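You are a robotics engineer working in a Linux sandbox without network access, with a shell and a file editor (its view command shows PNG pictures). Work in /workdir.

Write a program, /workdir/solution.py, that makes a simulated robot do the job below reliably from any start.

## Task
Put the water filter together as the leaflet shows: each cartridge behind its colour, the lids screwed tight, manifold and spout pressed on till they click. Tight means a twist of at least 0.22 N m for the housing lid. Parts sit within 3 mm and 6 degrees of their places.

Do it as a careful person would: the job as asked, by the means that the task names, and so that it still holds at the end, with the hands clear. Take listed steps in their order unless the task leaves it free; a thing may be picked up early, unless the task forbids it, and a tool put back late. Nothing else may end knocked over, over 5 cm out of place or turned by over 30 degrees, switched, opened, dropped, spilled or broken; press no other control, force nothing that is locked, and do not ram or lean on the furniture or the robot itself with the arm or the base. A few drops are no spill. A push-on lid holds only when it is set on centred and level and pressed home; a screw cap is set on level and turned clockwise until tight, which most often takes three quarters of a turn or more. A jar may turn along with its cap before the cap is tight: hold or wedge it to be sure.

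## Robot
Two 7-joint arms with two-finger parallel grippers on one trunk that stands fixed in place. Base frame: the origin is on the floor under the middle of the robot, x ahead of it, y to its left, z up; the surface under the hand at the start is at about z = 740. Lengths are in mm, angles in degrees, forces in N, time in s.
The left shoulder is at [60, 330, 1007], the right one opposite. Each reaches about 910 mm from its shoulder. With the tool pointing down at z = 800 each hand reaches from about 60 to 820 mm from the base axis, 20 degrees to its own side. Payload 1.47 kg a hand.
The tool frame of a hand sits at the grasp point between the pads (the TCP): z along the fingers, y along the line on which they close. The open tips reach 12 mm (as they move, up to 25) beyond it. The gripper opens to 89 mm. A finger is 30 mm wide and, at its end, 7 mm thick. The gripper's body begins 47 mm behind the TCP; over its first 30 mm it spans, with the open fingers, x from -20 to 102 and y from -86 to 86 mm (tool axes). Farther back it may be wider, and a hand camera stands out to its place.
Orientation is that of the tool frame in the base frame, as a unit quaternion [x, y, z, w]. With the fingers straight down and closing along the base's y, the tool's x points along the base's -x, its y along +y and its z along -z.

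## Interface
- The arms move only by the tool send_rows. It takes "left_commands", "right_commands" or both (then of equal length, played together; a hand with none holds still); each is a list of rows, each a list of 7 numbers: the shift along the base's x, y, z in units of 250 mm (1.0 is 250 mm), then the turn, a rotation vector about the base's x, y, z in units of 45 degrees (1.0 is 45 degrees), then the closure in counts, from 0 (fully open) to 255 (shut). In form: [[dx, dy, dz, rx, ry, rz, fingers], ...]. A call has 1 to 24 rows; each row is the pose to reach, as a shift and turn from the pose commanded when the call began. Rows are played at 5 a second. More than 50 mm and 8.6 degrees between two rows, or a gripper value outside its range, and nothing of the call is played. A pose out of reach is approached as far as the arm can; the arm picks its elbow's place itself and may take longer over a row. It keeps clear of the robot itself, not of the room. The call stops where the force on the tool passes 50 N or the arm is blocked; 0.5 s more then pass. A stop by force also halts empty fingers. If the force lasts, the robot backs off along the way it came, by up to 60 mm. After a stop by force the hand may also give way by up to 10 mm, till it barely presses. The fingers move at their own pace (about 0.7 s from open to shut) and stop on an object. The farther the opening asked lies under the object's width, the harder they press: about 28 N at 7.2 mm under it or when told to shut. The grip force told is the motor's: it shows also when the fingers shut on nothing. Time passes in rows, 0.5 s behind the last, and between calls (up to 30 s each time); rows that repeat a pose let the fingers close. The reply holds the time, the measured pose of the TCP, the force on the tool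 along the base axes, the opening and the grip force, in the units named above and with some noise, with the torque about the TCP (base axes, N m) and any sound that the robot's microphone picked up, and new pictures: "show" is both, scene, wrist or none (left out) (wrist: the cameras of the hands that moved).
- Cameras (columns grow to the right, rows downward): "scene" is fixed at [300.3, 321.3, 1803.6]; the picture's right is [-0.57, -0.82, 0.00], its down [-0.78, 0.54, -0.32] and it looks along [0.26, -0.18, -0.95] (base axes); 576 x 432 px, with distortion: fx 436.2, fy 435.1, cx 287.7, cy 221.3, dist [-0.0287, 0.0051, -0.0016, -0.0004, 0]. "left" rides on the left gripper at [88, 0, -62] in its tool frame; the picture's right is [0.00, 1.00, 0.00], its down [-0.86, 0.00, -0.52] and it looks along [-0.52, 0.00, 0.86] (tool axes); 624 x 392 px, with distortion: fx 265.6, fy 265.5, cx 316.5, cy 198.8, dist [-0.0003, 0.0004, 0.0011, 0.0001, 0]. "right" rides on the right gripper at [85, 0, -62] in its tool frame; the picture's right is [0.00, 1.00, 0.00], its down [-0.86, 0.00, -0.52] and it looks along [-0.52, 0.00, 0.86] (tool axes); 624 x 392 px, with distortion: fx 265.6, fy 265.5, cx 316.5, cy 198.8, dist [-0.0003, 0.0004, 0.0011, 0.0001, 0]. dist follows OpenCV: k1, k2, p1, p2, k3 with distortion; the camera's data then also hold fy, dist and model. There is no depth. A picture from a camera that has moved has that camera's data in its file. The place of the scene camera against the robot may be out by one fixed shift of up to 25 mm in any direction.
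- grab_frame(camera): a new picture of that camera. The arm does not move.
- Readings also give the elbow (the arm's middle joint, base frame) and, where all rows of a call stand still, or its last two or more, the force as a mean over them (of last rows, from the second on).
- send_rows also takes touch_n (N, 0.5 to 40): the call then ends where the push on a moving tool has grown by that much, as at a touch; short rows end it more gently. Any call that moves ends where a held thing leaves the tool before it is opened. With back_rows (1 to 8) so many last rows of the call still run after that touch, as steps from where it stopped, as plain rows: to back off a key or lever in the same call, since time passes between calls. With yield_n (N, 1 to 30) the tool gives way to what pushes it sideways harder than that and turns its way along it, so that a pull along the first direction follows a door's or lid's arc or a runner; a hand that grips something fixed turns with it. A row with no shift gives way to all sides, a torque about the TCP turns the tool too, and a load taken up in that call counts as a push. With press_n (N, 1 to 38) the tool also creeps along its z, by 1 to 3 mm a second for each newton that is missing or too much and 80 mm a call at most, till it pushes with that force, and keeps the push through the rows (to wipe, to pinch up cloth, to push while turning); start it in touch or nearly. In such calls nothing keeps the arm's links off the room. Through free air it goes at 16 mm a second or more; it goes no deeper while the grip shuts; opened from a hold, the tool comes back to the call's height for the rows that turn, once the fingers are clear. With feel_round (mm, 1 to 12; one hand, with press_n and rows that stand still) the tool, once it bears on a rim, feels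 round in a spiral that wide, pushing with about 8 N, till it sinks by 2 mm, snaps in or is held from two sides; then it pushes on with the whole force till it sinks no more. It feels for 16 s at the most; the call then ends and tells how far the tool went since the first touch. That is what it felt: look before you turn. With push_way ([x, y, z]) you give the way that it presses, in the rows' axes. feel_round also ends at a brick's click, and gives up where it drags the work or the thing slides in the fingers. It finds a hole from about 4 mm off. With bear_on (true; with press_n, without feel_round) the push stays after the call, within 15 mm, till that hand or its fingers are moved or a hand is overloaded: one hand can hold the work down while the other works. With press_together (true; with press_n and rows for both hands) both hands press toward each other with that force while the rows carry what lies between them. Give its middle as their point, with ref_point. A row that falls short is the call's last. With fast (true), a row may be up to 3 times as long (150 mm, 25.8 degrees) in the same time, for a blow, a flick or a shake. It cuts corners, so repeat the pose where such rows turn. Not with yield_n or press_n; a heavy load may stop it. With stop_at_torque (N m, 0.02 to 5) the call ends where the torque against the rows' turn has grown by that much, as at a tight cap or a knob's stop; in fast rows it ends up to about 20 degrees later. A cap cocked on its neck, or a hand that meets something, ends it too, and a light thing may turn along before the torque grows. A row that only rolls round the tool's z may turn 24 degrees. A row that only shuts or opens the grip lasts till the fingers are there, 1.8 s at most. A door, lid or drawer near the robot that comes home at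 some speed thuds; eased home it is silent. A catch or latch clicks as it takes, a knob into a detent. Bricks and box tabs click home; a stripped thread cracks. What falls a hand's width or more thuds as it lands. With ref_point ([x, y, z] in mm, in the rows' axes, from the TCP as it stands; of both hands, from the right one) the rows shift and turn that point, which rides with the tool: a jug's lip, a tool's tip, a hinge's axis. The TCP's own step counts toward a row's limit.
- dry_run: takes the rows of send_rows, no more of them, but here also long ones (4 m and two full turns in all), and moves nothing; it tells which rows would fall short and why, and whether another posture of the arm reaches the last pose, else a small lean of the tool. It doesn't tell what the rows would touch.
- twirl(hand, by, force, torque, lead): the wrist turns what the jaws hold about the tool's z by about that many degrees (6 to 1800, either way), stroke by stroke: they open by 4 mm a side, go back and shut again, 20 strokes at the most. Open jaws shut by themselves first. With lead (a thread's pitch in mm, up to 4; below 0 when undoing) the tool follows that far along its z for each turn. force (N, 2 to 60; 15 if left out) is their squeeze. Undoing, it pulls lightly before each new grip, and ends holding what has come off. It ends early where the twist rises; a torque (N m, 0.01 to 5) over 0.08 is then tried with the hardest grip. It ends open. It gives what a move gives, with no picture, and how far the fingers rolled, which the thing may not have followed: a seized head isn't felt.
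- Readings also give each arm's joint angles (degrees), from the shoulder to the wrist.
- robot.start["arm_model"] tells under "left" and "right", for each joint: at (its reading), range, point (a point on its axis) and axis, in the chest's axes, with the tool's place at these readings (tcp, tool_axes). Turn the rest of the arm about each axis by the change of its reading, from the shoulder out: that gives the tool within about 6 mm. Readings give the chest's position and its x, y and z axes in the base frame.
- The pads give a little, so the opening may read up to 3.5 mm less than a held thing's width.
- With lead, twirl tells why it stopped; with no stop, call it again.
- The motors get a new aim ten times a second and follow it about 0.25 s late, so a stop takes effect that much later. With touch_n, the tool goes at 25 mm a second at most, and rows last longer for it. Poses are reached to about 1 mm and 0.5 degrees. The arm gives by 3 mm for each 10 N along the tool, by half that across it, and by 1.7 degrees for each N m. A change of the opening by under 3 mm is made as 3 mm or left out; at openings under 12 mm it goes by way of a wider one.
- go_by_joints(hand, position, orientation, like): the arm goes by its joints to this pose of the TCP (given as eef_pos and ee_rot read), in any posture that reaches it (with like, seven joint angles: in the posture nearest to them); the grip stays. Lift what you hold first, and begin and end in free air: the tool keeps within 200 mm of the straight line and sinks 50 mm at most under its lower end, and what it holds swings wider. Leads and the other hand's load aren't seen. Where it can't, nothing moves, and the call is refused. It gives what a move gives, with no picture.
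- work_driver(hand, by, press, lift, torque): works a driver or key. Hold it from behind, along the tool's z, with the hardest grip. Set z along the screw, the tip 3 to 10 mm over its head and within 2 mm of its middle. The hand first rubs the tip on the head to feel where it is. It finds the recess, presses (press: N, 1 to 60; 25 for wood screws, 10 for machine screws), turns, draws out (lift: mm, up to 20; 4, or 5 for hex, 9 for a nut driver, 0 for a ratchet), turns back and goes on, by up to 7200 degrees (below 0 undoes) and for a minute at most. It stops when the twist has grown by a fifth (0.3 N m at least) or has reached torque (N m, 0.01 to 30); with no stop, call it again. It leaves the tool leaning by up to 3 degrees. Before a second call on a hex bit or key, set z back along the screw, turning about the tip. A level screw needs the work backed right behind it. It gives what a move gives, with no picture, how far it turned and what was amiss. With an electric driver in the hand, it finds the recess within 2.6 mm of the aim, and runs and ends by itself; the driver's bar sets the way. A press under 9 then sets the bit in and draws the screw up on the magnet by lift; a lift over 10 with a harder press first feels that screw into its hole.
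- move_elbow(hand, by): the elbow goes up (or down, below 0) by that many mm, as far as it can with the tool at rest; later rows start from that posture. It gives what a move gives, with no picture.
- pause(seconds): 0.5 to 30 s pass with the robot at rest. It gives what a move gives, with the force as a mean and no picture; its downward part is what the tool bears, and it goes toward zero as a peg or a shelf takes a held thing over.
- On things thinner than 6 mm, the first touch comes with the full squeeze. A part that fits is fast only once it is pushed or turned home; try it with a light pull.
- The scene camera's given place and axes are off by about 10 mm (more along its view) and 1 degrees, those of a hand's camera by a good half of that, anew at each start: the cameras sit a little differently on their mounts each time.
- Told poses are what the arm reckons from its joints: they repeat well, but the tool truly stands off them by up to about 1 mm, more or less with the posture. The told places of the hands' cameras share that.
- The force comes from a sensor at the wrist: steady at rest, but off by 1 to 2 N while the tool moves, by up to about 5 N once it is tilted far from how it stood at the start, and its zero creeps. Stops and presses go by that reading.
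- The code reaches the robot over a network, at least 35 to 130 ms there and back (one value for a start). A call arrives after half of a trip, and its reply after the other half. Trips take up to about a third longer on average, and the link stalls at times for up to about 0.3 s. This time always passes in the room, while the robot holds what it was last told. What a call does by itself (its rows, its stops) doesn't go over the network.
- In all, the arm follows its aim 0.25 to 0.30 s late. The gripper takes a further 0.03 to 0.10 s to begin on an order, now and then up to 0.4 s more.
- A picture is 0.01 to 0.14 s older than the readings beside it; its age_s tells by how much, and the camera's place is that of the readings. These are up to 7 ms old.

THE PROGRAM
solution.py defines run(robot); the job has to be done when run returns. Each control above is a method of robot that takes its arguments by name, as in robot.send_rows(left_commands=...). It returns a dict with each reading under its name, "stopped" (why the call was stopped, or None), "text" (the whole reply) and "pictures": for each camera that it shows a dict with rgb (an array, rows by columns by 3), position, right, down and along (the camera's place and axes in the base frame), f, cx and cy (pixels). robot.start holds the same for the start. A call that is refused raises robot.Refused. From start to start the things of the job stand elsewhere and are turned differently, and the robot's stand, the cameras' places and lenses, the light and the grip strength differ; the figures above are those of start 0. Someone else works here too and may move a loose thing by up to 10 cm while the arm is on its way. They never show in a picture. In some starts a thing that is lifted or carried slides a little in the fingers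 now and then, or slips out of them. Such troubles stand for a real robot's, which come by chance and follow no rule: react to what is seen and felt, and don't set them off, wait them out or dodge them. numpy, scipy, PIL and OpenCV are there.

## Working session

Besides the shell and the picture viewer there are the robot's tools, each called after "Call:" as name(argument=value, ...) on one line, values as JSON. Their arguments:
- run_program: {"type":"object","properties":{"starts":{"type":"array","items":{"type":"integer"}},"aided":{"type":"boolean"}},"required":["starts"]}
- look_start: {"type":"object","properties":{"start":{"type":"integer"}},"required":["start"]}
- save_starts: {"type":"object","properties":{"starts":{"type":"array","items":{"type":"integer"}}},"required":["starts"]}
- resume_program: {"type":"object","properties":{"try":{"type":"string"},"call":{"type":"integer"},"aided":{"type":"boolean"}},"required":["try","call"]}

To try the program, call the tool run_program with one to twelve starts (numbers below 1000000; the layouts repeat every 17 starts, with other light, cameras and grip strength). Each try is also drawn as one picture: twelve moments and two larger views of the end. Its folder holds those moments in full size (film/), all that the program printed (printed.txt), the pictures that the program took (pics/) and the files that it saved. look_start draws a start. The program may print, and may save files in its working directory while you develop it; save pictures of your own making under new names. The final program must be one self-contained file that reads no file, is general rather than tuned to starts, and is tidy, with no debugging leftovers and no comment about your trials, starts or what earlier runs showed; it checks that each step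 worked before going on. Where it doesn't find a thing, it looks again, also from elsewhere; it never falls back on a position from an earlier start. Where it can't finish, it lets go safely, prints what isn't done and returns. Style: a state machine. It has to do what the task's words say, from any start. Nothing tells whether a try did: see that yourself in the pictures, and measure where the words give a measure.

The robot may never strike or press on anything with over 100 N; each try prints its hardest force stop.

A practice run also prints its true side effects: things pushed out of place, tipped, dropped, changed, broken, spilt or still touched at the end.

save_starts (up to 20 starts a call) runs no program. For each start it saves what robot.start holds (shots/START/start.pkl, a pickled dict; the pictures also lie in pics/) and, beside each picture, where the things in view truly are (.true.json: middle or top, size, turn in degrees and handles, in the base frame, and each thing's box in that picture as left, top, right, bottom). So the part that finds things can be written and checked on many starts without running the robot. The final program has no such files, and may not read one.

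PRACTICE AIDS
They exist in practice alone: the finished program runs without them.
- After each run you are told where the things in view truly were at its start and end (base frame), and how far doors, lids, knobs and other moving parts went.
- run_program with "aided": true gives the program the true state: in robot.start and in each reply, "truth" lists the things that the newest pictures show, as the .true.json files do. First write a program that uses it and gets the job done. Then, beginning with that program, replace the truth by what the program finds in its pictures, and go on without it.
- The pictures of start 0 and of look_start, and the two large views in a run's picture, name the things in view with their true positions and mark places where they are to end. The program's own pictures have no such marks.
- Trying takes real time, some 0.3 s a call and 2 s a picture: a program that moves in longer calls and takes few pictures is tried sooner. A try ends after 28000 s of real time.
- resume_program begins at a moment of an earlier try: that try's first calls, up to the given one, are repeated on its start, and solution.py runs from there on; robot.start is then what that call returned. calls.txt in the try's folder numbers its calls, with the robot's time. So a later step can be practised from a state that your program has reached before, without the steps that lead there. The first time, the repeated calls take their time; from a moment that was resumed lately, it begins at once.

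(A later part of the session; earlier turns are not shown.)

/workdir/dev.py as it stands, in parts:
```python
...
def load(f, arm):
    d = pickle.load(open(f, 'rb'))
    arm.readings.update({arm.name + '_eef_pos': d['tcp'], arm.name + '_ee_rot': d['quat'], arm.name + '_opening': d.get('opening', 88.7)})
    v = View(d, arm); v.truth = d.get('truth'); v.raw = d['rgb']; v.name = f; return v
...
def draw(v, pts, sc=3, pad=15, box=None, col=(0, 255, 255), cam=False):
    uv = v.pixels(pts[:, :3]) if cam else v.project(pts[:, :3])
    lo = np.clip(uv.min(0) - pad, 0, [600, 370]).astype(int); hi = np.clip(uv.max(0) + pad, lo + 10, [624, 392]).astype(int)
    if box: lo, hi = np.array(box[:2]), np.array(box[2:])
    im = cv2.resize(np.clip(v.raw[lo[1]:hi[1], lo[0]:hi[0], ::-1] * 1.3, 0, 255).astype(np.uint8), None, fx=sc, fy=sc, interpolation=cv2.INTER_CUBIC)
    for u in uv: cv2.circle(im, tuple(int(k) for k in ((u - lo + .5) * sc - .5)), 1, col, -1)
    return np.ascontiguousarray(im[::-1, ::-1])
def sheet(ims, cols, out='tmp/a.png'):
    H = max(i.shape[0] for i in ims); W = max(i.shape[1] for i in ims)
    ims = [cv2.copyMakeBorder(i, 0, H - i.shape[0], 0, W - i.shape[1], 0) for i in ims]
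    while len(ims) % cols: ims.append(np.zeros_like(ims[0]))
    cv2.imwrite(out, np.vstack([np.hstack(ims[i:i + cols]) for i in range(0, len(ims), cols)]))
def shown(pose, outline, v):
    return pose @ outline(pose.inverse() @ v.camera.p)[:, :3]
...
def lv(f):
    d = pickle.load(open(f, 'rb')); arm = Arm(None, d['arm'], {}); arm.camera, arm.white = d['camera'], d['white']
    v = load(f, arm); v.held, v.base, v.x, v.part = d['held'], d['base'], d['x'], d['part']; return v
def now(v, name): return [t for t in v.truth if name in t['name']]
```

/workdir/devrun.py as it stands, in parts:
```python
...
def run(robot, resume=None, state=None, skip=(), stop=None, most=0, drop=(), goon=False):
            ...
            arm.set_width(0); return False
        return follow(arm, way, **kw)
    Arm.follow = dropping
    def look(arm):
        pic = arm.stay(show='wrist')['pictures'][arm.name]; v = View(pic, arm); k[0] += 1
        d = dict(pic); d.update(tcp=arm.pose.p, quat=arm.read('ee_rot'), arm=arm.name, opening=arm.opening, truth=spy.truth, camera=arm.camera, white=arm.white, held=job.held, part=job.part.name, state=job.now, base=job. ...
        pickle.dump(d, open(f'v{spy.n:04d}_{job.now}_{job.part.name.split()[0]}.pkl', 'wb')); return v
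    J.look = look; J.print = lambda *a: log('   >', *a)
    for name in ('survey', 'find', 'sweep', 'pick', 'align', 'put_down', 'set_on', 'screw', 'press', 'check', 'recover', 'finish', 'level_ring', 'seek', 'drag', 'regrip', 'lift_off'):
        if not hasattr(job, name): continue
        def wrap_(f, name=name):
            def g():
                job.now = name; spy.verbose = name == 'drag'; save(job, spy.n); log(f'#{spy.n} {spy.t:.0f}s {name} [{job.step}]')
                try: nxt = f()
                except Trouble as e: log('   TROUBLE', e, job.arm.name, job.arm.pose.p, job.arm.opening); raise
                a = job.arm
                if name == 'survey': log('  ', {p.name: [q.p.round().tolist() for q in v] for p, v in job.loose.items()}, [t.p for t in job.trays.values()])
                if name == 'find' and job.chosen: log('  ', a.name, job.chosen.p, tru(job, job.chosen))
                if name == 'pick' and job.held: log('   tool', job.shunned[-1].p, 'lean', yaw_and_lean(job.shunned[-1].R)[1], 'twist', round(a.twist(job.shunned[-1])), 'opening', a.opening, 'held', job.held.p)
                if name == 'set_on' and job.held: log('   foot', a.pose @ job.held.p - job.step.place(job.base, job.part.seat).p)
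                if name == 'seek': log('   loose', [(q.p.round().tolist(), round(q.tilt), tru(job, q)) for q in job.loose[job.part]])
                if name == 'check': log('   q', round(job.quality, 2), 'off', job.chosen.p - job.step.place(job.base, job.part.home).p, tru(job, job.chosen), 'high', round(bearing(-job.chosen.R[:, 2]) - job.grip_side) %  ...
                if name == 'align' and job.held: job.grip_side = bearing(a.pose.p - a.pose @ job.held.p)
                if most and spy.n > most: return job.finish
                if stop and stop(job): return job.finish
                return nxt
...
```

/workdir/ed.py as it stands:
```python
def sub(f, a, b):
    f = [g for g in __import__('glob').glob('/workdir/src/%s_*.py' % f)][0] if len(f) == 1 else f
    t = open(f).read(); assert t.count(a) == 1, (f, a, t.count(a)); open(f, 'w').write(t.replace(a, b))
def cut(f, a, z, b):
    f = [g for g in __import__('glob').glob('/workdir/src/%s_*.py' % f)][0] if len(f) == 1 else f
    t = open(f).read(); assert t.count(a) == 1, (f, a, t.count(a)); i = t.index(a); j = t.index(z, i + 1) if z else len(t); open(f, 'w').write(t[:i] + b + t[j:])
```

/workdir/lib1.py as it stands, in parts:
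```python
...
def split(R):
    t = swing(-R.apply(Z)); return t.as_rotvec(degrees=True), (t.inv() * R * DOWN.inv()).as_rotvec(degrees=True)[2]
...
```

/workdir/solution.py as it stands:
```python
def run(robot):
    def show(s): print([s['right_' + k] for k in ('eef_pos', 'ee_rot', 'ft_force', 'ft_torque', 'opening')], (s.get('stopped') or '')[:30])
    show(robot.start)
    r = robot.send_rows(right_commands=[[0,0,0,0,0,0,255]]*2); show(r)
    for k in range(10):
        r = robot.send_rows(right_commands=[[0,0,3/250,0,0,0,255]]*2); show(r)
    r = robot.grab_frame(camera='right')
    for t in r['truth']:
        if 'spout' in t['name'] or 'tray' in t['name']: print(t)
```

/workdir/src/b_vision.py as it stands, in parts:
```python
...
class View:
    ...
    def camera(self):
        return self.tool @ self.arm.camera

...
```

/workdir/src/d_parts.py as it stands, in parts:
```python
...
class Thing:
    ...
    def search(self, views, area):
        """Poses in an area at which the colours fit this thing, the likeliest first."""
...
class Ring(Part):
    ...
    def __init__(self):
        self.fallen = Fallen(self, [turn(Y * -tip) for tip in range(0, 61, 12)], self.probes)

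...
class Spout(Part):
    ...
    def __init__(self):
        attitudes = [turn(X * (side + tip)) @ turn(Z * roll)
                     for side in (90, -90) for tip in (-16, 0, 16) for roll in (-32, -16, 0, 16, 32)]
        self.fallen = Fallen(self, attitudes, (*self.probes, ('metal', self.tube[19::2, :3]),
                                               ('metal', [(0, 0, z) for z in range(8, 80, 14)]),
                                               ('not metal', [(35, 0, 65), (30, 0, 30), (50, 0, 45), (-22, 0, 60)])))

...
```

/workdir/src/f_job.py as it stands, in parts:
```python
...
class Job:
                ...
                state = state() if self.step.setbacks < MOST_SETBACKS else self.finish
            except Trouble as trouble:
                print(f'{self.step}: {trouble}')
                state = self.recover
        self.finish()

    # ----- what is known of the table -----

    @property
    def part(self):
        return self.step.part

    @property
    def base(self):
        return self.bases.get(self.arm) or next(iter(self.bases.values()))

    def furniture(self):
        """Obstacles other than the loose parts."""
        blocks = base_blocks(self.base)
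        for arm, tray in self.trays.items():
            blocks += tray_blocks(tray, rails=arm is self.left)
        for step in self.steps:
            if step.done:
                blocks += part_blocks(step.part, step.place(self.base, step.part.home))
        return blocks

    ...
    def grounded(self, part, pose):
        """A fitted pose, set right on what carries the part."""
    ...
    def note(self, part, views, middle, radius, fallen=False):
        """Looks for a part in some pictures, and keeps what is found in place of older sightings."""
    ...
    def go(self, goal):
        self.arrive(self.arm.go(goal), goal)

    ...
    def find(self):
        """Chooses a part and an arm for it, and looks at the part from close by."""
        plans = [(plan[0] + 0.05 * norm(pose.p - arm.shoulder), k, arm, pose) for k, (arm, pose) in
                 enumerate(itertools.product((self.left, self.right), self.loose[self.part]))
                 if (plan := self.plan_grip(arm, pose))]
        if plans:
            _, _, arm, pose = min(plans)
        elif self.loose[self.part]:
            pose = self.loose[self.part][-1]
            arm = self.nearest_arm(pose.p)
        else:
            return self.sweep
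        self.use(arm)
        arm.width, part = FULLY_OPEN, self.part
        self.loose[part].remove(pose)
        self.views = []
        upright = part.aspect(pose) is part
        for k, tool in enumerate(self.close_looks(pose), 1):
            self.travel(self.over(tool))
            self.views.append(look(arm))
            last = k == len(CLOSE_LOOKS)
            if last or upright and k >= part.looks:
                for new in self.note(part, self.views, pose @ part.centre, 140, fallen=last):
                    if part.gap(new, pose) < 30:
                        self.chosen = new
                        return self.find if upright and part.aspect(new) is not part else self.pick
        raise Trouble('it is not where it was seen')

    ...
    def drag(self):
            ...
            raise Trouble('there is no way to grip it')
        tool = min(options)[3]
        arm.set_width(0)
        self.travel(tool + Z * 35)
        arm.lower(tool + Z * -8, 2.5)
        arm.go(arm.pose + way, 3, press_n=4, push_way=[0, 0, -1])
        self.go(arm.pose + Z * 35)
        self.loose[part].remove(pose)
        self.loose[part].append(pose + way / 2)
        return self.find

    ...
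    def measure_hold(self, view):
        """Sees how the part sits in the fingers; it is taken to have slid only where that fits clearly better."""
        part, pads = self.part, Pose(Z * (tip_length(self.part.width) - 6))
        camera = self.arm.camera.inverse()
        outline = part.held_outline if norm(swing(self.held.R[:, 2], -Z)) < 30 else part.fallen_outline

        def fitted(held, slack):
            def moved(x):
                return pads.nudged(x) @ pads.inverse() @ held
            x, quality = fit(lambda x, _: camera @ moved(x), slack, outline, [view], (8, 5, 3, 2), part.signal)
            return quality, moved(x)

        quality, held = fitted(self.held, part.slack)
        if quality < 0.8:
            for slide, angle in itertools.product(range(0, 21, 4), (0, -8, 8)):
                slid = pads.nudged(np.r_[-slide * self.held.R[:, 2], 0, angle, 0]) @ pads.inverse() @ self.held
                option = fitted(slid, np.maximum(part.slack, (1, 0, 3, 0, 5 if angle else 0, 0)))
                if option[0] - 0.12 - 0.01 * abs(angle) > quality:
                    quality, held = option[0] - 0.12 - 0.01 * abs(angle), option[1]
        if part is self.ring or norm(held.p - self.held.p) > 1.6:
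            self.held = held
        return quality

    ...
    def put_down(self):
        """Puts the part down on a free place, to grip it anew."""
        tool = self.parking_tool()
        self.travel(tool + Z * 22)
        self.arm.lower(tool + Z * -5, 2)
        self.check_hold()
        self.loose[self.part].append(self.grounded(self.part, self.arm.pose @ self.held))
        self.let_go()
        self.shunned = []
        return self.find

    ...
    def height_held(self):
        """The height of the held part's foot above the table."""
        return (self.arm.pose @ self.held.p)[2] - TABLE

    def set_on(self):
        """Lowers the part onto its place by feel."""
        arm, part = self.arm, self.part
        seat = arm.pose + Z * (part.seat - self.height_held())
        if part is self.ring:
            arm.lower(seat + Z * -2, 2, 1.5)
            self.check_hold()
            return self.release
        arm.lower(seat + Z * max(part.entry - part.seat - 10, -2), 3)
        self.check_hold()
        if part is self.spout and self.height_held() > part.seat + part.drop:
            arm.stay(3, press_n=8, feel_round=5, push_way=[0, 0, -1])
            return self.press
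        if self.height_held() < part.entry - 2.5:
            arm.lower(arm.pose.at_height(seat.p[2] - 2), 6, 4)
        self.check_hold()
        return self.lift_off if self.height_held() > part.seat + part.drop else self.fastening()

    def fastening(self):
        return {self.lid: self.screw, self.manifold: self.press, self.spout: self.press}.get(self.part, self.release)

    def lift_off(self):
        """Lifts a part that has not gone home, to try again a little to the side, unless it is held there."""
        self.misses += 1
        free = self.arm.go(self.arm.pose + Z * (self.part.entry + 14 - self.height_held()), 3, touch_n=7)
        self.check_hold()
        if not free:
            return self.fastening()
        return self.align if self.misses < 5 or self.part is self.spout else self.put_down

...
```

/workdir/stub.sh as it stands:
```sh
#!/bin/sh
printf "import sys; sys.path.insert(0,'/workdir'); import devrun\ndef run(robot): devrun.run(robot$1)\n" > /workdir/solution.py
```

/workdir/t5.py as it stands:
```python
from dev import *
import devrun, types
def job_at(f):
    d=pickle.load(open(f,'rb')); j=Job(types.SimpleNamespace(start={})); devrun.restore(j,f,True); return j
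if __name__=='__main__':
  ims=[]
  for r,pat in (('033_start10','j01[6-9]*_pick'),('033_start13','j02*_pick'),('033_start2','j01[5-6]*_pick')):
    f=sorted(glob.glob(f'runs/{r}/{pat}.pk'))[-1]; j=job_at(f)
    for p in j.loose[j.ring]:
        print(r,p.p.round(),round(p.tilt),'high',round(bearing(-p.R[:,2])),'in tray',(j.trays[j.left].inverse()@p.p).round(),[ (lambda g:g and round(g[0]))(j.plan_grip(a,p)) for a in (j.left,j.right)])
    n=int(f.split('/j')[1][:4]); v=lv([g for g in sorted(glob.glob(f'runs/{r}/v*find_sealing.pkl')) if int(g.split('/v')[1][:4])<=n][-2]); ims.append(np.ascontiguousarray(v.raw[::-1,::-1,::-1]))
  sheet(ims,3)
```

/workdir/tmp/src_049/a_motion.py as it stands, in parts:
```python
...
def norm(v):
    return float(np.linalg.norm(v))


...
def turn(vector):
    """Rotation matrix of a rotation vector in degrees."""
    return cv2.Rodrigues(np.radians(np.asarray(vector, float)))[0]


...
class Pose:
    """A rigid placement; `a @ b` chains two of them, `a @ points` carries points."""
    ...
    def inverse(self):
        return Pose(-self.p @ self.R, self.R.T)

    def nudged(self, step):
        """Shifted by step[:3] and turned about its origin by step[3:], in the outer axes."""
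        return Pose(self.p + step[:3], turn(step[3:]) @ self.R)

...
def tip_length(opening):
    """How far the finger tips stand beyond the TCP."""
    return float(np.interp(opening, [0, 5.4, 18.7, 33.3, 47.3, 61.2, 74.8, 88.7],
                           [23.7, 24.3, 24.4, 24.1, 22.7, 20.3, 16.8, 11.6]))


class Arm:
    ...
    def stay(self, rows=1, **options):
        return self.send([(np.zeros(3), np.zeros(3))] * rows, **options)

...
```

View /workdir/tmp/a.png

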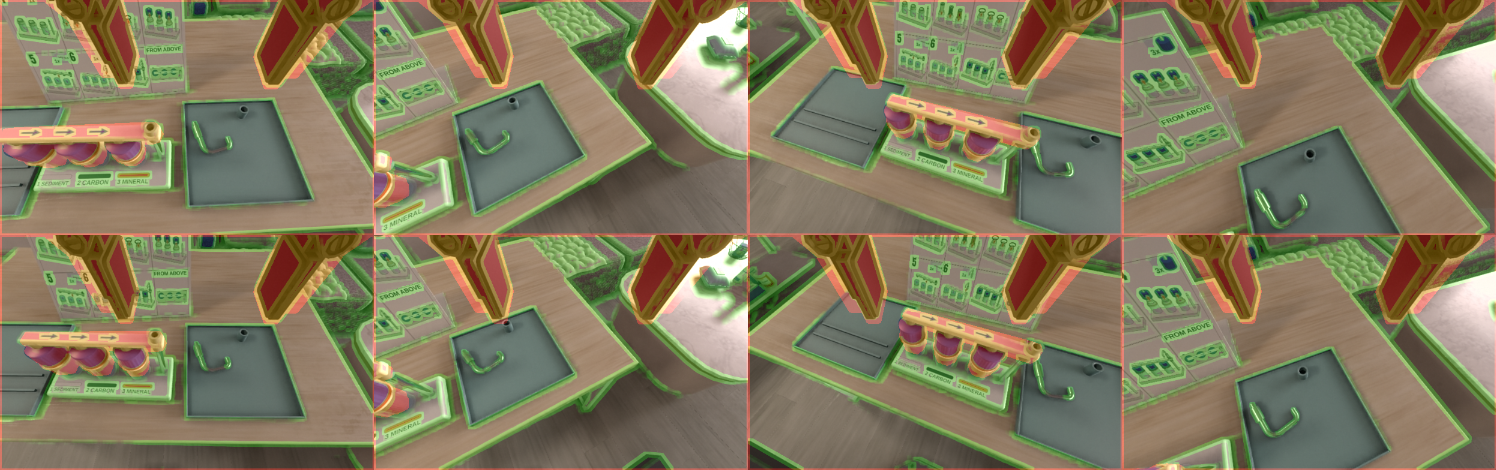

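```bash
cd /workdir && head -30 t9.py t10.py t12.py t14.py; nproc
```

```text
==> t9.py <==
from dev import *
import t5
P={'white':(Cartridge('white'),'sediment'),'black':(Cartridge('black'),'carbon'),'orange':(Cartridge('orange'),'mineral'),'lid':(Lid(),'housing lid'),'spout':(Spout(),'spout'),'sealing':(Ring(),'ring'),'manifold':(Manifold(),'manifold')}
def groups(pat):
    for j in sorted(glob.glob(f'runs/{pat}/j*_seek.pk')):
        d=os.path.dirname(j); n=int(j.split('/j')[1][:4])
        nxt=min([m for g in glob.glob(d+'/j*.pk') if (m:=int(g.split('/j')[1][:4]))>n],default=9999)
        fs=[f for f in sorted(glob.glob(d+'/v*_seek_*')) if n<int(f.split('/v')[1][:4])<=nxt][-4:]
        if len(fs)==4: yield j,[lv(f) for f in fs],P[fs[0].split('_')[-1][:-4]]
if __name__=='__main__':
  import sys
  for j,vs,(p,key) in groups(sys.argv[1]):
    if len(sys.argv)>2 and key[:4] not in sys.argv[2:]: continue
    T={tuple(t['centre']):t for v in vs for t in now(v,key) if t['tilt']>5 and t['centre'][2]>700}
    mid=np.mean([v.tool.p for v in vs],0); t0=time.time(); job=t5.job_at(j); G=p.fallen.search(vs,job.area(mid,250)); t1=time.time()
    c0={'lid':[0,0,26.5],'spout':[33,0,49.3],'manifold':[0,0,21]}.get(p.name,p.centre)
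    def err(q): return min([round(norm(q@c0-c)) for c in T],default=-1)
    R=sorted((p.fallen.refine(g,vs) for g in G),key=lambda r:-r[1])
    print(j[5:],key,[(t['centre'],t['tilt']) for t in T.values()],f'{t1-t0:.0f}+{time.time()-t1:.0f}s',len(G),'guess err',[err(g) for g in G[:12]])
    print('    ',[(round(float(q),2),err(g),round(g.tilt),int(p.fallen.is_genuine(g,vs))) for g,q in R[:7]])

==> t10.py <==
# upright finds on saved views: found vs truth
from dev import *
import t5, t9, sys
from multiprocessing import Pool
def one(d):
    out=[]
    js=sorted(glob.glob(d+'/j*.pk'))
    for f in sorted(glob.glob(d+'/v*_find_*.pkl')+glob.glob(d+'/v*_survey_*.pkl')):
        n=int(f.split('/v')[1][:4]); v=lv(f)
        later=[j for j in js if int(j.split('/j')[1][:4])>=n]
        if not later or v.base is None: continue
        job=t5.job_at(later[0])
        for name in sys.argv[2:]:
            part,key=t9.P[name]
            T=[t for t in now(v,key) if t['tilt']<5 and t['centre'][2]<815 and 'holder' not in t['name']]
            if name=='spout':
                if job.right not in job.trays: continue
                g=[job.trays[job.right]@part.holder]; px=v.project(g[0]@part.centre)
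                if not(20<px[0]<600 and 20<px[1]<370): continue
                p,q=part.refine(g[0],[v]); out.append((name,'survey' if 'survey' in f else 'find',f[5:],round(q,2),part.is_genuine(p,[v]),len(T)))
            else:
                if 'find' in f and name not in f.split('_')[-1]: continue
                F=part.locate([v],part.search([v],job.area(v.tool.p,380 if 'survey' in f else 200)))
                good=[p for p in F if any(norm((p.p-t['centre'])[:2])<10 for t in now(v,key))]
                out.append((name,'survey' if 'survey' in f else 'find',f[5:],len(T),len(good),len(F)-len(good)))
    return out
if __name__=='__main__':
    with Pool(8) as P: R=sum(P.map(one,sorted(glob.glob('runs/'+sys.argv[1]))),[])
    pickle.dump(R,open('tmp/t10.pk','wb'))
    import collections

==> t12.py <==
from dev import *
import t5, t9, collections
R=collections.defaultdict(list)
for d in sorted(glob.glob('runs/035_*')):
    js=sorted(glob.glob(d+'/j*.pk'))
    for j,nj in zip(js,js[1:]):
        if 'check' not in j or 'level' in nj: continue
        n,m=[int(x.split('/j')[1][:4]) for x in (j,nj)]
        fs=[f for f in sorted(glob.glob(d+'/v*_check_*')) if n<int(f.split('/v')[1][:4])<=m][-2:]
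        if len(fs)<2: continue
        vs=[lv(f) for f in fs]; job=t5.job_at(nj); k=pickle.load(open(j,'rb'))['step']; job.arm=job.left if vs[0].arm.name=='left' else job.right
        for i in {k,k+1,k+3}:
            if i>10: continue
            st=job.steps[i]; part=st.part; home=st.place(job.base,part.home)
            pose,q=max((refine(g,(2,2,2,2,2,0 if part.round else 2),part.seated_outline,vs,signal=part.signal) for g in part.landings(home)),key=lambda f:f[1])
            pr=part.probes[:2] if isinstance(part,Cartridge) else part.probes
            R[type(part).__name__,i==k].append((round(float(q),2),[round(float(agreement(vs,c,(pose@p)[None])[0]),2) for c,p in pr]))
for k,v in sorted(R.items()):
    v.sort(); A=np.array([x[1] for x in v])
    print(k,len(v),v[:3] if k[1] else v[-4:],'min' if k[1] else 'max',A.min(0) if k[1] else A.max(0))

==> t14.py <==
from dev import *
import t5
Lf=Leaflet()
for d in sorted(glob.glob('runs/038_*')+glob.glob('runs/035_start[18][36]')+glob.glob('runs/035_start8')+glob.glob('runs/037_start4')+glob.glob('runs/033_start15')):
  fs=sorted(glob.glob(f'{d}/v*survey*')); j=t5.job_at(sorted(glob.glob(f'{d}/j*'))[1]); V=[lv(f) for f in fs]
  T=[t for v in V for t in now(v,'leaflet')]
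  L=Pose([*T[0]['centre'][:2],740],turn(Z*T[0]['yaw']))@Pose([0,-96.5,0]) if T else None
  out=[]
  for a in (j.right,j.left):
    vs=[v for v in V if v.arm.name==a.name][-7:-2]
    for v in vs: v.arm=a
    t=time.time(); mid=(j.base@[0,200,0])*[1,1,0]
    G=Lf.search(vs,lambda s: (j.base @ (np.arange(110, 300, 3)[:, None] * Y)) * [1, 1, 0]); F=Lf.locate(vs,G)
    out.append(((L.inverse()@F[0].p).round()[:2].tolist(),round(wrap(bearing(F[0].R[:,0])-bearing(L.R[:,0]))),round(float(Lf.refine(F[0],vs)[1]),2),len(F)) if F and L else (len(G),len(F)))
  print(d,(j.base.inverse()@L.p).round()[:2] if L else None,out,round(time.time()-t,1))
2
```

```bash
cd /workdir && cat > t16.py <<'E'
# fallen-part regression: job.note on saved groups of four views
from dev import *
import t5, t9, sys
from multiprocessing import Pool
def groups(pats, names):
    for d in sorted(sum((glob.glob(f'runs/{p}') for p in pats), [])):
        js=sorted(glob.glob(d+'/j*.pk')); num=lambda f:int(os.path.basename(f)[1:5]); seen=collections.Counter()
        for j in js:
            st=j.split('_')[-1][:-3]
            if st not in ('seek','sweep','find'): continue
            nxt=min([num(g) for g in js if num(g)>num(j)],default=9999)
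            fs=[f for f in sorted(glob.glob(d+f'/v*_{st}_*')) if num(j)<num(f)<=nxt]
            fs=fs[:4] if st=='sweep' else fs[-4:]
            if len(fs)<4 or fs[0].split('_')[-1][:-4] not in names: continue
            name=fs[0].split('_')[-1][:-4]; key=t9.P[name][1]
            T={tuple(t['centre']):t for f in fs for t in pickle.load(open(f,'rb'))['truth'] or [] if key in t['name'] and t['tilt']>5 and t['centre'][2]>700}
            k=(st,tuple(sorted(tuple(np.round(np.array(c)/8)) for c in T)))
            seen[k]+=1
            if T and seen[k]==1: yield j,st,fs,name,T
def one(a):
    j,st,fs,name,T=a; vs=[lv(f) for f in fs]; job=t5.job_at(j); job.arm=getattr(job,vs[0].arm.name)
    part={'spout':job.spout,'lid':job.lid,'sealing':job.ring,'manifold':job.manifold,'white':job.cartridges[0],'black':job.cartridges[1],'orange':job.cartridges[2]}[name]
    job.loose[part]=[]; mid=np.mean([v.tool.p for v in vs],0); t0=time.time()
    F=job.note(part,vs,*{'seek':(mid,250),'find':(mid,140),'sweep':([600,300*job.arm.side],420)}[st],fallen=True)
    c0={'lid':[0,0,26.5],'spout':[33,0,49.3],'manifold':[0,0,21]}.get(name,part.centre)
    return f"{j[5:]} {name} {[(c,t['tilt'],round(norm((c-mid)[:2]))) for c,t in T.items()]} {time.time()-t0:.0f}s {[(min(round(norm(p@c0-c)) for c in T),round(p.tilt)) for p in F]}"
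if __name__=='__main__':
    with Pool(2) as P:
        for r in P.imap(one,list(groups(sys.argv[1].split(','),sys.argv[2:]))): print(r,flush=True)
E
export OMP_NUM_THREADS=1; python t16.py '037_*,038_*,039_*,049_*' spout > tmp/sp_old.txt; cat tmp/sp_old.txt; python - <<'E'
from ed import *
sub('src/d_parts.py', """(*self.probes, ('metal', self.tube[19::2, :3]),
                                               ('metal', [(0, 0, z) for z in range(8, 80, 14)]),
""", """(('metal', [(0, 0, 42)]), ('metal', [(0, 0, z) for z in range(8, 80, 14)]),
                                               ('metal', self.tube[7::2, :3]),
""")
E
python t16.py '037_*,038_*,039_*,049_*' spout
```

```text
037_start1/j0212_seek.pk spout [((555.0, -184.0, 763.0), 73, 30)] 27s [(2, 71)]
037_start1/j0221_find.pk spout [((555.0, -184.0, 763.0), 73, 185)] 18s [(206, 0), (220, 72)]
037_start12/j0186_seek.pk spout [((598.0, -148.0, 754.0), 93, 19)] 23s [(1, 94), (207, 106)]
037_start12/j0195_find.pk spout [((598.0, -148.0, 754.0), 93, 129)] 11s [(1, 93), (206, 77)]
037_start12/j0228_sweep.pk spout [((598.0, -148.0, 754.0), 93, 142)] 39s [(2, 92), (345, 73)]
038_start1/j0202_seek.pk spout [((632.0, -237.0, 810.0), 7, 63)] 24s []
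038_start1/j0211_find.pk spout [((632.0, -237.0, 810.0), 7, 323)] 16s []
038_start1/j0225_sweep.pk spout [((632.0, -237.0, 810.0), 7, 211)] 46s [(300, 88), (383, 76)]
039_start0/j0177_seek.pk spout [((603.0, -40.0, 751.0), 83, 10)] 26s [(3, 83), (285, 72)]
039_start0/j0186_find.pk spout [((603.0, -40.0, 751.0), 83, 23)] 17s [(2, 81), (163, 92)]
039_start0/j0210_find.pk spout [((659.0, -108.0, 754.0), 93, 27)] 11s [(2, 92), (200, 104)]
039_start16/j0186_seek.pk spout [((556.0, -86.0, 759.0), 85, 22)] 24s [(1, 83)]
039_start16/j0195_find.pk spout [((556.0, -86.0, 759.0), 85, 23)] 13s [(1, 84)]
039_start3/j0189_seek.pk spout [((528.0, -3.0, 763.0), 86, 23)] 25s [(348, 112), (3, 86)]
039_start3/j0211_sweep.pk spout [((528.0, -3.0, 763.0), 86, 181)] 34s [(151, 78)]
039_start3/j0221_find.pk spout [((528.0, -3.0, 763.0), 86, 670)] 3s []
049_start19/j0388_seek.pk spout [((491.0, -140.0, 751.0), 83, 31)] 22s [(0, 83), (221, 114)]
049_start19/j0397_find.pk spout [((491.0, -140.0, 751.0), 83, 23)] 13s [(1, 83)]
049_start19/j0421_find.pk spout [((561.0, -198.0, 754.0), 93, 26)] 9s [(1, 92)]
049_start19/j0432_sweep.pk spout [((561.0, -198.0, 754.0), 93, 83)] 35s []
037_start1/j0212_seek.pk spout [((555.0, -184.0, 763.0), 73, 30)] 24s [(2, 71)]
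037_start1/j0221_find.pk spout [((555.0, -184.0, 763.0), 73, 185)] 19s [(206, 0), (3, 70)]
037_start12/j0186_seek.pk spout [((598.0, -148.0, 754.0), 93, 19)] 21s [(1, 93), (236, 91)]
037_start12/j0195_find.pk spout [((598.0, -148.0, 754.0), 93, 129)] 13s [(0, 92), (217, 70)]
037_start12/j0228_sweep.pk spout [((598.0, -148.0, 754.0), 93, 142)] 38s [(2, 91), (222, 79)]
038_start1/j0202_seek.pk spout [((632.0, -237.0, 810.0), 7, 63)] 22s [(299, 106), (289, 77)]
038_start1/j0211_find.pk spout [((632.0, -237.0, 810.0), 7, 323)] 20s [(212, 76), (149, 104)]
038_start1/j0225_sweep.pk spout [((632.0, -237.0, 810.0), 7, 211)] 47s []
039_start0/j0177_seek.pk spout [((603.0, -40.0, 751.0), 83, 10)] 24s [(2, 82), (258, 105)]
039_start0/j0186_find.pk spout [((603.0, -40.0, 751.0), 83, 23)] 17s [(2, 81), (120, 76)]
039_start0/j0210_find.pk spout [((659.0, -108.0, 754.0), 93, 27)] 11s [(2, 90)]
039_start16/j0186_seek.pk spout [((556.0, -86.0, 759.0), 85, 22)] 20s [(1, 83)]
039_start16/j0195_find.pk spout [((556.0, -86.0, 759.0), 85, 23)] 14s [(1, 84)]
039_start3/j0189_seek.pk spout [((528.0, -3.0, 763.0), 86, 23)] 22s [(3, 87), (330, 111)]
039_start3/j0211_sweep.pk spout [((528.0, -3.0, 763.0), 86, 181)] 33s []
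039_start3/j0221_find.pk spout [((528.0, -3.0, 763.0), 86, 670)] 3s []
049_start19/j0388_seek.pk spout [((491.0, -140.0, 751.0), 83, 31)] 22s [(0, 83)]
049_start19/j0397_find.pk spout [((491.0, -140.0, 751.0), 83, 23)] 14s [(1, 84)]
049_start19/j0421_find.pk spout [((561.0, -198.0, 754.0), 93, 26)] 11s [(1, 92)]
049_start19/j0432_sweep.pk spout [((561.0, -198.0, 754.0), 93, 83)] 36s [(1, 89), (240, 106)]
```

```bash
cd /workdir && grep -h "   hold" runs/03[3-5]_*/log.txt runs/049_*/log.txt | python -c "
import sys,re,numpy as np
n=0
for l in sys.stdin:
    m=re.search(r'before err \[(.*?)\]',l)
    if not m: continue
    e=np.array(m.group(1).split(),float); n+=1
    if np.linalg.norm(e)>3 and abs(abs(float(l.split('[')[1].split()[1]))-23.5)>4: print(l.strip()[:190])
print(n)"; cat > t13.py <<'E'
from dev import *
import t5, types
j=Job(types.SimpleNamespace(start={})); j.step=j.steps[10]; S=j.spout
for d in sorted(glob.glob('runs/03[3-9]_*')+glob.glob('runs/049_*')):
    for f in sorted(glob.glob(d+'/v*align_spout*'))[:1]+sorted(glob.glob(d+'/v*align_spout*'))[2:3]:
        v=lv(f); T=now(v,'spout')
        if not T or not v.held: continue
        T=T[0]; j.arm=v.arm; j.held=v.held; e=lambda h:(v.tool.R.T@(v.tool@h@[33,0,49.3]-T['centre'])).round(1)
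        S.held_outline=S.fallen_outline
        q0=fit(lambda x,_:v.arm.camera.inverse()@v.held.nudged(x),S.slack,S.fallen_outline,[v],(8,5,3,2),S.signal)[1]
        q=j.measure_hold(v); print(f[5:],e(v.held),T['tilt'],round((v.tool@v.held).tilt),'->',e(j.held),round((v.tool@j.held).tilt),round(q0,2),round(q,2))
E
python t13.py
```

```text
hold [-0.1  0.  77.5] d [ 0.  0. -0.] [ 0.  -0.  -0.2] before err [-0.8  0.2 -4.5] tilt 0.3/2 after err [-0.8  0.1 -4.5] tilt 0.3/2 0.37
hold [-0.1  0.  77.4] d [ 0.  0. -0.] [-0.   0.   0.2] before err [-0.8  0.1 -4.8] tilt 0.2/1 after err [-0.8  0.2 -4.7] tilt 0.2/1 0.43
hold [-0.   0.  77.4] d [ 0.   0.  -0.1] [-0. -0.  0.] before err [ 0.1  0.2 -4.5] tilt 0.2/1 after err [ 0.1  0.3 -4.4] tilt 0.2/1 0.47
hold [-0.   0.  77.4] d [ 0. -0.  0.] [-0.   0.   0.1] before err [-0.2  0.2 -4.6] tilt 0.2/1 after err [-0.2  0.2 -4.6] tilt 0.2/1 0.53
hold [-0.   0.  77.4] d [-0. -0. -0.] [-0.  0.  0.] before err [-0.3  0.6 -4.8] tilt 0.2/2 after err [-0.3  0.6 -4.8] tilt 0.2/2 0.47
hold [ 3.3  1.  29.1] d [ 1.4  0.5 -0.2] [-0. -0.  0.] before err [0.3 1.  5.2] tilt 2.1/8 after err [-1.2  1.2  5.4] tilt 2.1/8 0.44
hold [ 2.3  0.4 28.9] d [-0.8  0.  -0.1] [-0.  0.  0.] before err [-0.4  0.4 -6.5] tilt 2.4/2 after err [ 0.4  0.6 -6.4] tilt 2.4/2 0.39
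hold [ 2.3  0.3 28.9] d [ 0.  -0.1 -0. ] [-0.   0.1  0. ] before err [-0.2  0.9 -5.3] tilt 0.4/0 after err [-0.2  0.7 -5.2] tilt 0.4/0 0.44
hold [ 0.2  0.3 28.6] d [ 0.3  0.3 -1.5] [0.  1.3 0. ] before err [2.1 0.8 7.4] tilt 0.5/0 after err [2.3 1.1 8.9] tilt 1.7/0 0.69
hold [ 1.6 -0.3 27.7] d [ 1.  -0.5  0.5] [ 0. -0. -0.] before err [-0.2  0.6  5.7] tilt 1.0/1 after err [-1.2  0.2  5.2] tilt 1.0/1 0.69
hold [ 1.4 -0.3 27.8] d [-0.2  0.   0.1] [-0.  0.  0.] before err [-1.3  0.3  3.3] tilt 0.4/1 after err [-1.1  0.3  3.2] tilt 0.5/1 0.59
hold [ 1.3  0.3 28. ] d [0.1 0.5 0.2] [-0.   0.1 -0. ] before err [-1.5 -0.   3. ] tilt 0.3/0 after err [-1.5  0.5  2.8] tilt 0.4/0 0.62
hold [ 1.2  0.3 28.4] d [-0.1  0.   0.3] [-0.   0.2  0. ] before err [-1.5  0.7  3. ] tilt 0.2/0 after err [-1.2  0.7  2.7] tilt 0.4/0 0.68
hold [ 0.6  0.3 97.2] d [0.9 0.3 3.3] [0.  0.1 0. ] before err [1.4 0.8 3.2] tilt 0.2/0 after err [ 0.7  1.1 -0.1] tilt 0.3/0 0.82
hold [ 0.9  0.3 98. ] d [0.5 0.3 3.6] [0.  0.6 0. ] before err [ 0.7 -0.   3.8] tilt 0.2/0 after err [0.7 0.2 0.1] tilt 0.5/0 0.85
hold [ 0.9 -0.  37.7] d [ 0.1 -0.   9.2] [0. 0. 0.] before err [ 0.4 -0.7 10.1] tilt 0.1/0 after err [ 0.4 -0.5  0.9] tilt 0.1/0 0.78
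hold [ 0.  -0.3 96.6] d [-0.4 -0.3  2.6] [0. 0. 0.] before err [-1.3 -0.3  3.3] tilt 0.1/0 after err [-0.9 -0.6  0.7] tilt 0.1/0 0.94
377
033_start11/v0421_align_spout.pkl [-0.1  0.6 -1.6] 2 0 -> [-1.2  0.5  2.8] 8 0.38 0.39
033_start11/v0441_align_spout.pkl [ 0.7  0.2 -2.2] 2 0 -> [-0.4  0.4  1.9] 8 0.27 0.34
033_start12/v0445_align_spout.pkl [ 0.3 -0.1 -1.8] 1 0 -> [-1.4 -0.7 15.8] 0 0.3 0.32
033_start12/v0464_align_spout.pkl [-0.4 -0.1 -1. ] 1 0 -> [ 1.1 -0.4  0.2] 0 0.27 0.39
034_start11/v0016_align_spout.pkl [-0.6  1.1 -0.8] 1 0 -> [-0.6  1.1 -0.8] 0 0.47 0.47
035_start10/v0421_align_spout.pkl [-1.6 -0.1  0.3] 1 0 -> [-1.6 -0.1  0.3] 0 0.6 0.6
035_start13/v0385_align_spout.pkl [0.9 0.6 0. ] 0 0 -> [0.9 0.6 0. ] 0 0.33 0.33
035_start14/v0421_align_spout.pkl [-0.4 -1.4 -0.2] 0 0 -> [-1.4 -0.1 14.2] 0 0.33 0.46
035_start16/v0377_align_spout.pkl [-0.3  0.2  0.2] 0 0 -> [-0.3  0.2  0.2] 0 0.4 0.4
035_start2/v0396_align_spout.pkl [1.1 0.1 1.4] 1 1 -> [1.1 0.1 1.4] 1 0.3 0.3
035_start3/v0403_align_spout.pkl [-0.8 -0.5 -0.5] 1 0 -> [-0.8 -0.5 -0.5] 0 0.33 0.33
035_start8/v0430_align_spout.pkl [-2.2 -1.4 -0.7] 1 0 -> [-2.2 -1.4 -0.7] 0 0.37 0.37
035_start9/v0356_align_spout.pkl [-0.8  0.3  0.2] 0 0 -> [-0.8  1.   5.9] 0 0.27 0.41
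039_start0/v0233_align_spout.pkl [-1.3 -0.9 -1.7] 1 0 -> [-1.3 -0.9 -1.7] 0 0.45 0.48
039_start16/v0217_align_spout.pkl [ 0.3 -0.  -0.4] 1 0 -> [ 0.3 -0.  -0.4] 0 0.35 0.35
049_start19/v0611_align_spout.pkl [ 0.5  0.3 -1.6] 0 0 -> [ 0.5  0.3 -1.6] 0 0.67 0.67
049_start20/v0387_align_spout.pkl [ 0.2 -0.1  0.8] 1 0 -> [ 0.2 -0.1  0.8] 0 0.43 0.43
049_start21/v0453_align_spout.pkl [-1.4  0.7 -4.1] 5 0 -> [ 1.6 -0.2 -3.4] 0 0.33 0.33
049_start21/v0517_align_spout.pkl [-1.2 -0.2 -1.7] 4 0 -> [-0.5  0.4 12.4] 7 0.27 0.33
049_start22/v0416_align_spout.pkl [-0.8 -0.1 -0.5] 1 0 -> [-0.8 -0.1 -0.5] 0 0.3 0.3
049_start23/v0454_align_spout.pkl [-1.2 -0.7 -0.3] 0 0 -> [-1.2 -0.7 -0.3] 0 0.43 0.43
049_start24/v0437_align_spout.pkl [-1.1 -0.7 -0.6] 0 0 -> [-1.1 -0.7 -0.6] 0 0.4 0.4
049_start25/v0473_align_spout.pkl [-14.4   6.  -25.2] 41 0 -> [-14.4   6.  -25.2] 0 0.43 0.43
049_start25/v0479_align_spout.pkl [-14.2   3.5 -25.5] 41 0 -> [-13.1   2.8  -1.8] 0 0.43 0.57
049_start26/v0434_align_spout.pkl [-0.5 -0.5 -0.5] 1 0 -> [-0.5 -0.5 -0.5] 0 0.27 0.27
049_start28/v0513_align_spout.pkl [-0.2 -1.  -0.6] 0 0 -> [-0.6  0.1 17.1] 0 0.43 0.46
```

```bash
cd /workdir && sed -n '/pick \[spout/,$p' runs/049_start21/log.txt | cut -c1-120 | head -40; cat > t15.py <<'E'
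from dev import *
S=Spout(); ims=[]
for f in ('049_start20/v0387','049_start22/v0416','049_start21/v0453','049_start21/v0517','049_start25/v0479','049_start28/v0513'):
    v=lv(f'runs/{f}_align_spout.pkl'); P=v.tool@v.held
    ims.append(draw(v,shown(P,S.fallen_outline,v),4,box=(286,130,346,310)))
sheet(ims,6)
E
python t15.py
```

```text
#440 929s pick [spout]
   tool [ 668.9 -294.6  816.6] lean [-0.3  0.6  0. ] twist 274 opening 9.9 held [-0.7  0.  71.4]
#451 949s align [spout]
#457 958s set_on [spout]
   felt {'stopped': 'stopped in row 3 (right hand): it sank and bears again, or is held from two sides; the commanded po
   #460 send_rows stopped: stopped in row 3 (right hand): it sank and bears again, or is held from two sides; the comman
   foot [-5.1  0.5  1.7]
#460 974s press [spout]
#474 989s lift_off [spout]
#475 990s press [spout]
#489 1005s lift_off [spout]
#490 1007s align [spout]
#497 1014s set_on [spout]
   felt {'stopped': 'stopped in row 3 (right hand): it sank and bears again, or is held from two sides; the commanded po
   #500 send_rows stopped: stopped in row 3 (right hand): it sank and bears again, or is held from two sides; the comman
   foot [-4.1 -0.1  0.7]
#500 1029s press [spout]
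#514 1043s lift_off [spout]
#515 1046s align [spout]
#522 1052s set_on [spout]
   felt {'stopped': 'stopped in row 3 (right hand): it sank and bears again, or is held from two sides; the commanded po
   #525 send_rows stopped: stopped in row 3 (right hand): it sank and bears again, or is held from two sides; the comman
   foot [-4.4  0.3  0.5]
#525 1062s press [spout]
   #539 heard snap ([0.0, -0.6, 0.8], [-0.6, -1.3, 47.1])
#541 1080s check [spout]
   q 0.57 off [-0.5  0.1  1.5] err [0.5 0.7 0.8] tilt 0.1/0 high 97
#546 1090s finish [spout]
   > The water filter is put together.
```

View /workdir/tmp/a.png

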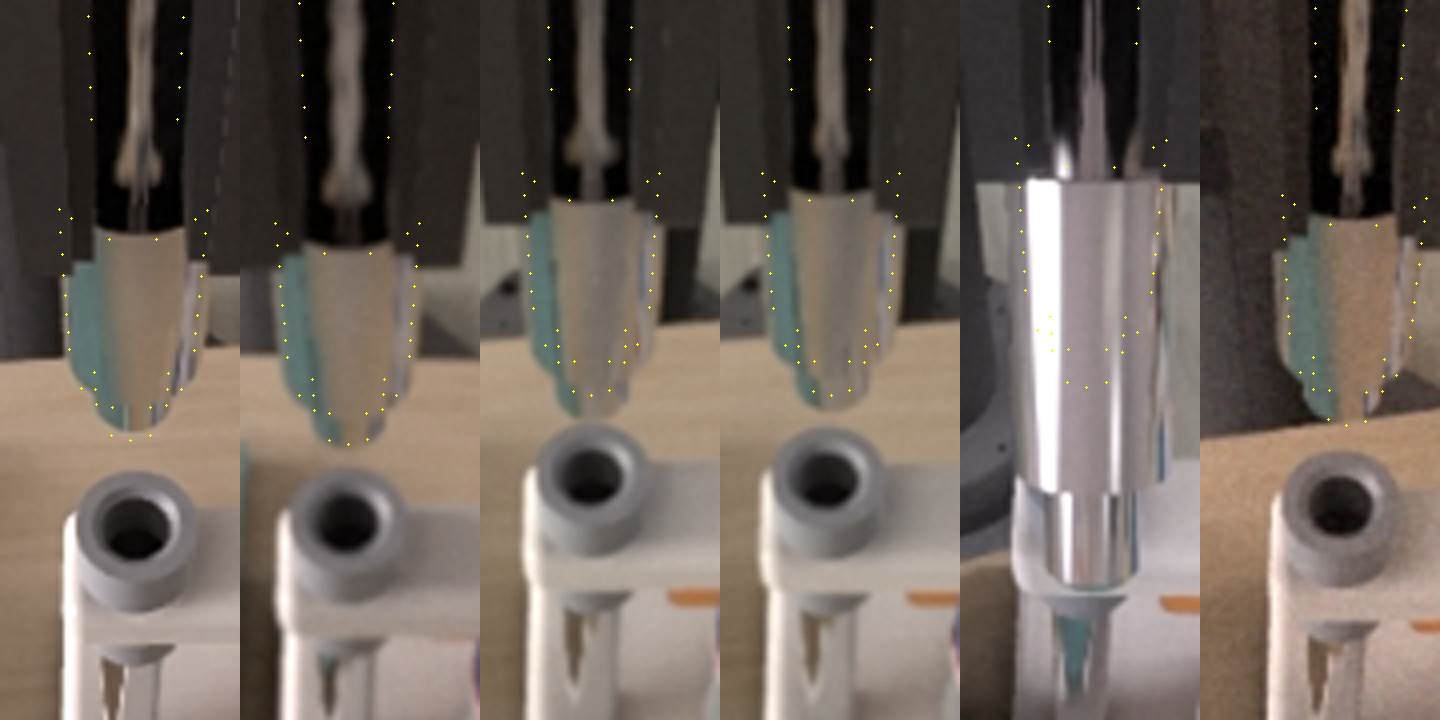

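```bash
cd /workdir && python - <<'E'
from ed import *
f='src/f_job.py'
sub(f, '''            arm.stay(3, press_n=8, feel_round=5, push_way=[0, 0, -1])
            return self.press
''', '''            return self.feel_in
''')
sub(f, '''    def fastening(self):''', '''    def feel_in(self):
        """Feels for the spout's socket; where that is found tells how the spout has tipped in the fingers."""
        arm = self.arm
        rim = self.height_held()
        arm.stay(3, press_n=8, feel_round=6, push_way=[0, 0, -1])
        if self.height_held() < rim - 2:
            place = self.step.place(self.base, self.height_held())
            aside = (arm.pose.inverse() @ place.p - self.held.p)[0]
            if abs(aside) > 2:
                tipped = Pose(R=turn(Y * math.degrees(aside / (self.held.p[2] - self.pads.p[2]))))
                self.held = self.pads @ tipped @ self.pads.inverse() @ self.held
                arm.go(Pose(arm.pose @ self.held.p, place.R) @ self.held.inverse(), 2)
        return self.press

    def fastening(self):''')
sub(f, '''        part, pads = self.part, Pose(Z * (tip_length(self.part.width) - 6))
''', '''        part, pads = self.part, self.pads
''')
sub(f, '''    def furniture(self):''', '''    @property
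    def pads(self):
        """The place in the tool about which a held part may tip."""
        return Pose(Z * (tip_length(self.part.width) - 6))

    def furniture(self):''')
sub(f, "return self.align if self.misses < 5 or self.part is self.spout else self.put_down", "return self.align if self.misses < 5 else self.put_down")
sub(f, "enumerate(itertools.product((self.left, self.right), self.loose[self.part]))", "enumerate(itertools.product((self.left, self.right), likeliest))")
sub(f, '''        plans = [(plan[0]''', '''        likeliest = self.loose[self.part][:sum(step.part is self.part and not step.done for step in self.steps)]
        plans = [(plan[0]''')
sub(f, '''        elif self.loose[self.part]:
            pose = self.loose[self.part][-1]''', '''        elif likeliest:
            pose = likeliest[0]''')
sub(f, "        self.loose[self.part].append(self.grounded(self.part, self.arm.pose @ self.held))", "        self.loose[self.part].insert(0, self.grounded(self.part, self.arm.pose @ self.held))")
sub(f, "        self.loose[part].append(pose + way / 2)", "        self.loose[part].insert(0, pose + way / 2)")
sub('src/d_parts.py', "for tip in range(0, 61, 12)], self.probes)", "for tip in range(0, 91, 15)], self.probes)")
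sub('devrun.py', "'drag', 'regrip'", "'drag', 'feel_in', 'regrip'")
sub('devrun.py', "if name == 'set_on' and", "if name in ('set_on', 'feel_in') and")
sub('devrun.py', "spy.verbose = name == 'drag'", "spy.verbose = name in verbose")
sub('devrun.py', "most=0,", "most=0, verbose=('drag', 'feel_in'),")
E
./stub.sh ", resume='049_start21', verbose=('feel_in','press')"
```

```text
(no output)
```

Call:
resume_program(try="049_start21", call=451, aided=true)

```text
start 21: the program ran to its end; ended at 996 s after 26 calls; force stops 0; side effects: none; picture: runs/052_start21/film.png
truly, at the start (base frame, mm): water filter base middle [574.0, 50.0, 817.0], turned -97.0 degrees; sediment cartridge middle [629.0, 342.0, 796.0], turned -115.0 degrees; sealing ring middle [544.0, 525.0, 742.0], turned -15.0 degrees; carbon cartridge middle [642.0, 247.0, 796.0], turned 162.0 degrees; sealing ring middle [429.0, 348.0, 757.0], turned -29.0 degrees; mineral cartridge middle [630.0, 438.0, 796.0], turned -91.0 degrees; sealing ring middle [734.0, 340.0, 742.0], turned 173.0 degrees; housing lid middle [506.0, -179.0, 772.0], turned -91.0 degrees; housing lid middle [504.0, -262.0, 772.0], turned -91.0 degrees; housing lid middle [503.0, -345.0, 772.0], turned -91.0 degrees; pipe manifold middle [594.0, -264.0, 767.0], turned -91.0 degrees; swivel spout middle [669.0, -262.0, 795.0], turned 179.0 degrees; filter lid tray middle [579.0, -263.0, 758.0], turned -91.0 degrees; cartridge tray middle [568.0, 357.0, 748.0], turned -91.0 degrees
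truly, at the end (base frame, mm): water filter base middle [572.0, 50.0, 817.0], turned -96.0 degrees; sediment cartridge middle [591.0, 154.0, 820.0], turned -130.0 degrees; sealing ring middle [591.0, 153.0, 837.0], turned -61.0 degrees; carbon cartridge middle [583.0, 69.0, 820.0], turned 138.0 degrees; sealing ring middle [575.0, -16.0, 837.0], turned -108.0 degrees; mineral cartridge middle [574.0, -15.0, 820.0], turned -135.0 degrees; sealing ring middle [583.0, 70.0, 837.0], turned -9.0 degrees; housing lid middle [591.0, 154.0, 866.0], turned 54.0 degrees; housing lid middle [574.0, -15.0, 866.0], turned 106.0 degrees; housing lid middle [583.0, 69.0, 866.0], turned 127.0 degrees; pipe manifold middle [580.0, 39.0, 902.0], turned -96.0 degrees; swivel spout middle [536.0, -72.0, 959.0], turned -95.0 degrees; cartridge tray middle [568.0, 357.0, 748.0], turned -91.0 degrees
```

```bash
cd /workdir && cat runs/052_start21/log.txt | cut -c1-170 | head -70
```

```text
resume /workdir/runs/049_start21/j0451_align.pk 0.0
#0 0s align [spout]
#7 960s set_on [spout]
   foot [ 0.3 -0.3 13.6]
#9 965s feel_in [spout]
       10 [564.8, -73.6, 983.4] [0.4, -0.6, 1.3] 9.9 stopped in row 3 (right hand): it sank and bears a
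   felt {'stopped': 'stopped in row 3 (right hand): it sank and bears again, or is held from two sides; the commanded pose is now the measured one', 'time': 972.1, 'the r
   #10 send_rows stopped: stopped in row 3 (right hand): it sank and bears again, or is held from two sides; the commanded pose is now t 
       11 [569.5, -75.4, 983.0] [0.2, -0.5, 0.3] 9.9 
   foot [-0.1  0.2  1.7]
#11 973s press [spout]
       12 [569.5, -75.5, 982.8] [-0.6, -1.2, 4.3] 9.9 
       13 [569.4, -75.8, 982.7] [-1.2, -0.7, 8.3] 9.9 
       14 [569.2, -75.8, 982.7] [-1.0, -1.3, 12.4] 9.9 
       15 [568.9, -75.9, 982.7] [-1.1, -1.0, 16.5] 9.9 
       16 [568.4, -76.1, 982.6] [-0.5, -1.0, 19.0] 9.9 
   #17 heard snap ([-0.1, -0.8, 0.5], [-0.5, -1.0, 19.0])
       17 [568.4, -76.3, 981.5] [0.5, -0.6, 21.9] 9.9 
       18 [569.4, -75.9, 981.6] [2.4, 1.4, 0.2] 9.9 
       19 [569.0, -76.7, 981.3] [0.4, -0.3, 0.2] 31.5 
       20 [568.3, -76.9, 1011.3] [0.5, -0.3, 0.1] 31.5 
#20 983s check [spout]
   q 0.56 off [-0.1  0.2  1. ] err [ 0.1 -0.5  0.4] tilt 0.2/0 high 171
#25 993s finish [spout]
   > The water filter is put together.
```

```bash
cd /workdir && ./stub.sh ", resume='049_start27', skip=(6,7,8,9,10), most=120"
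```

```text
(no output)
```

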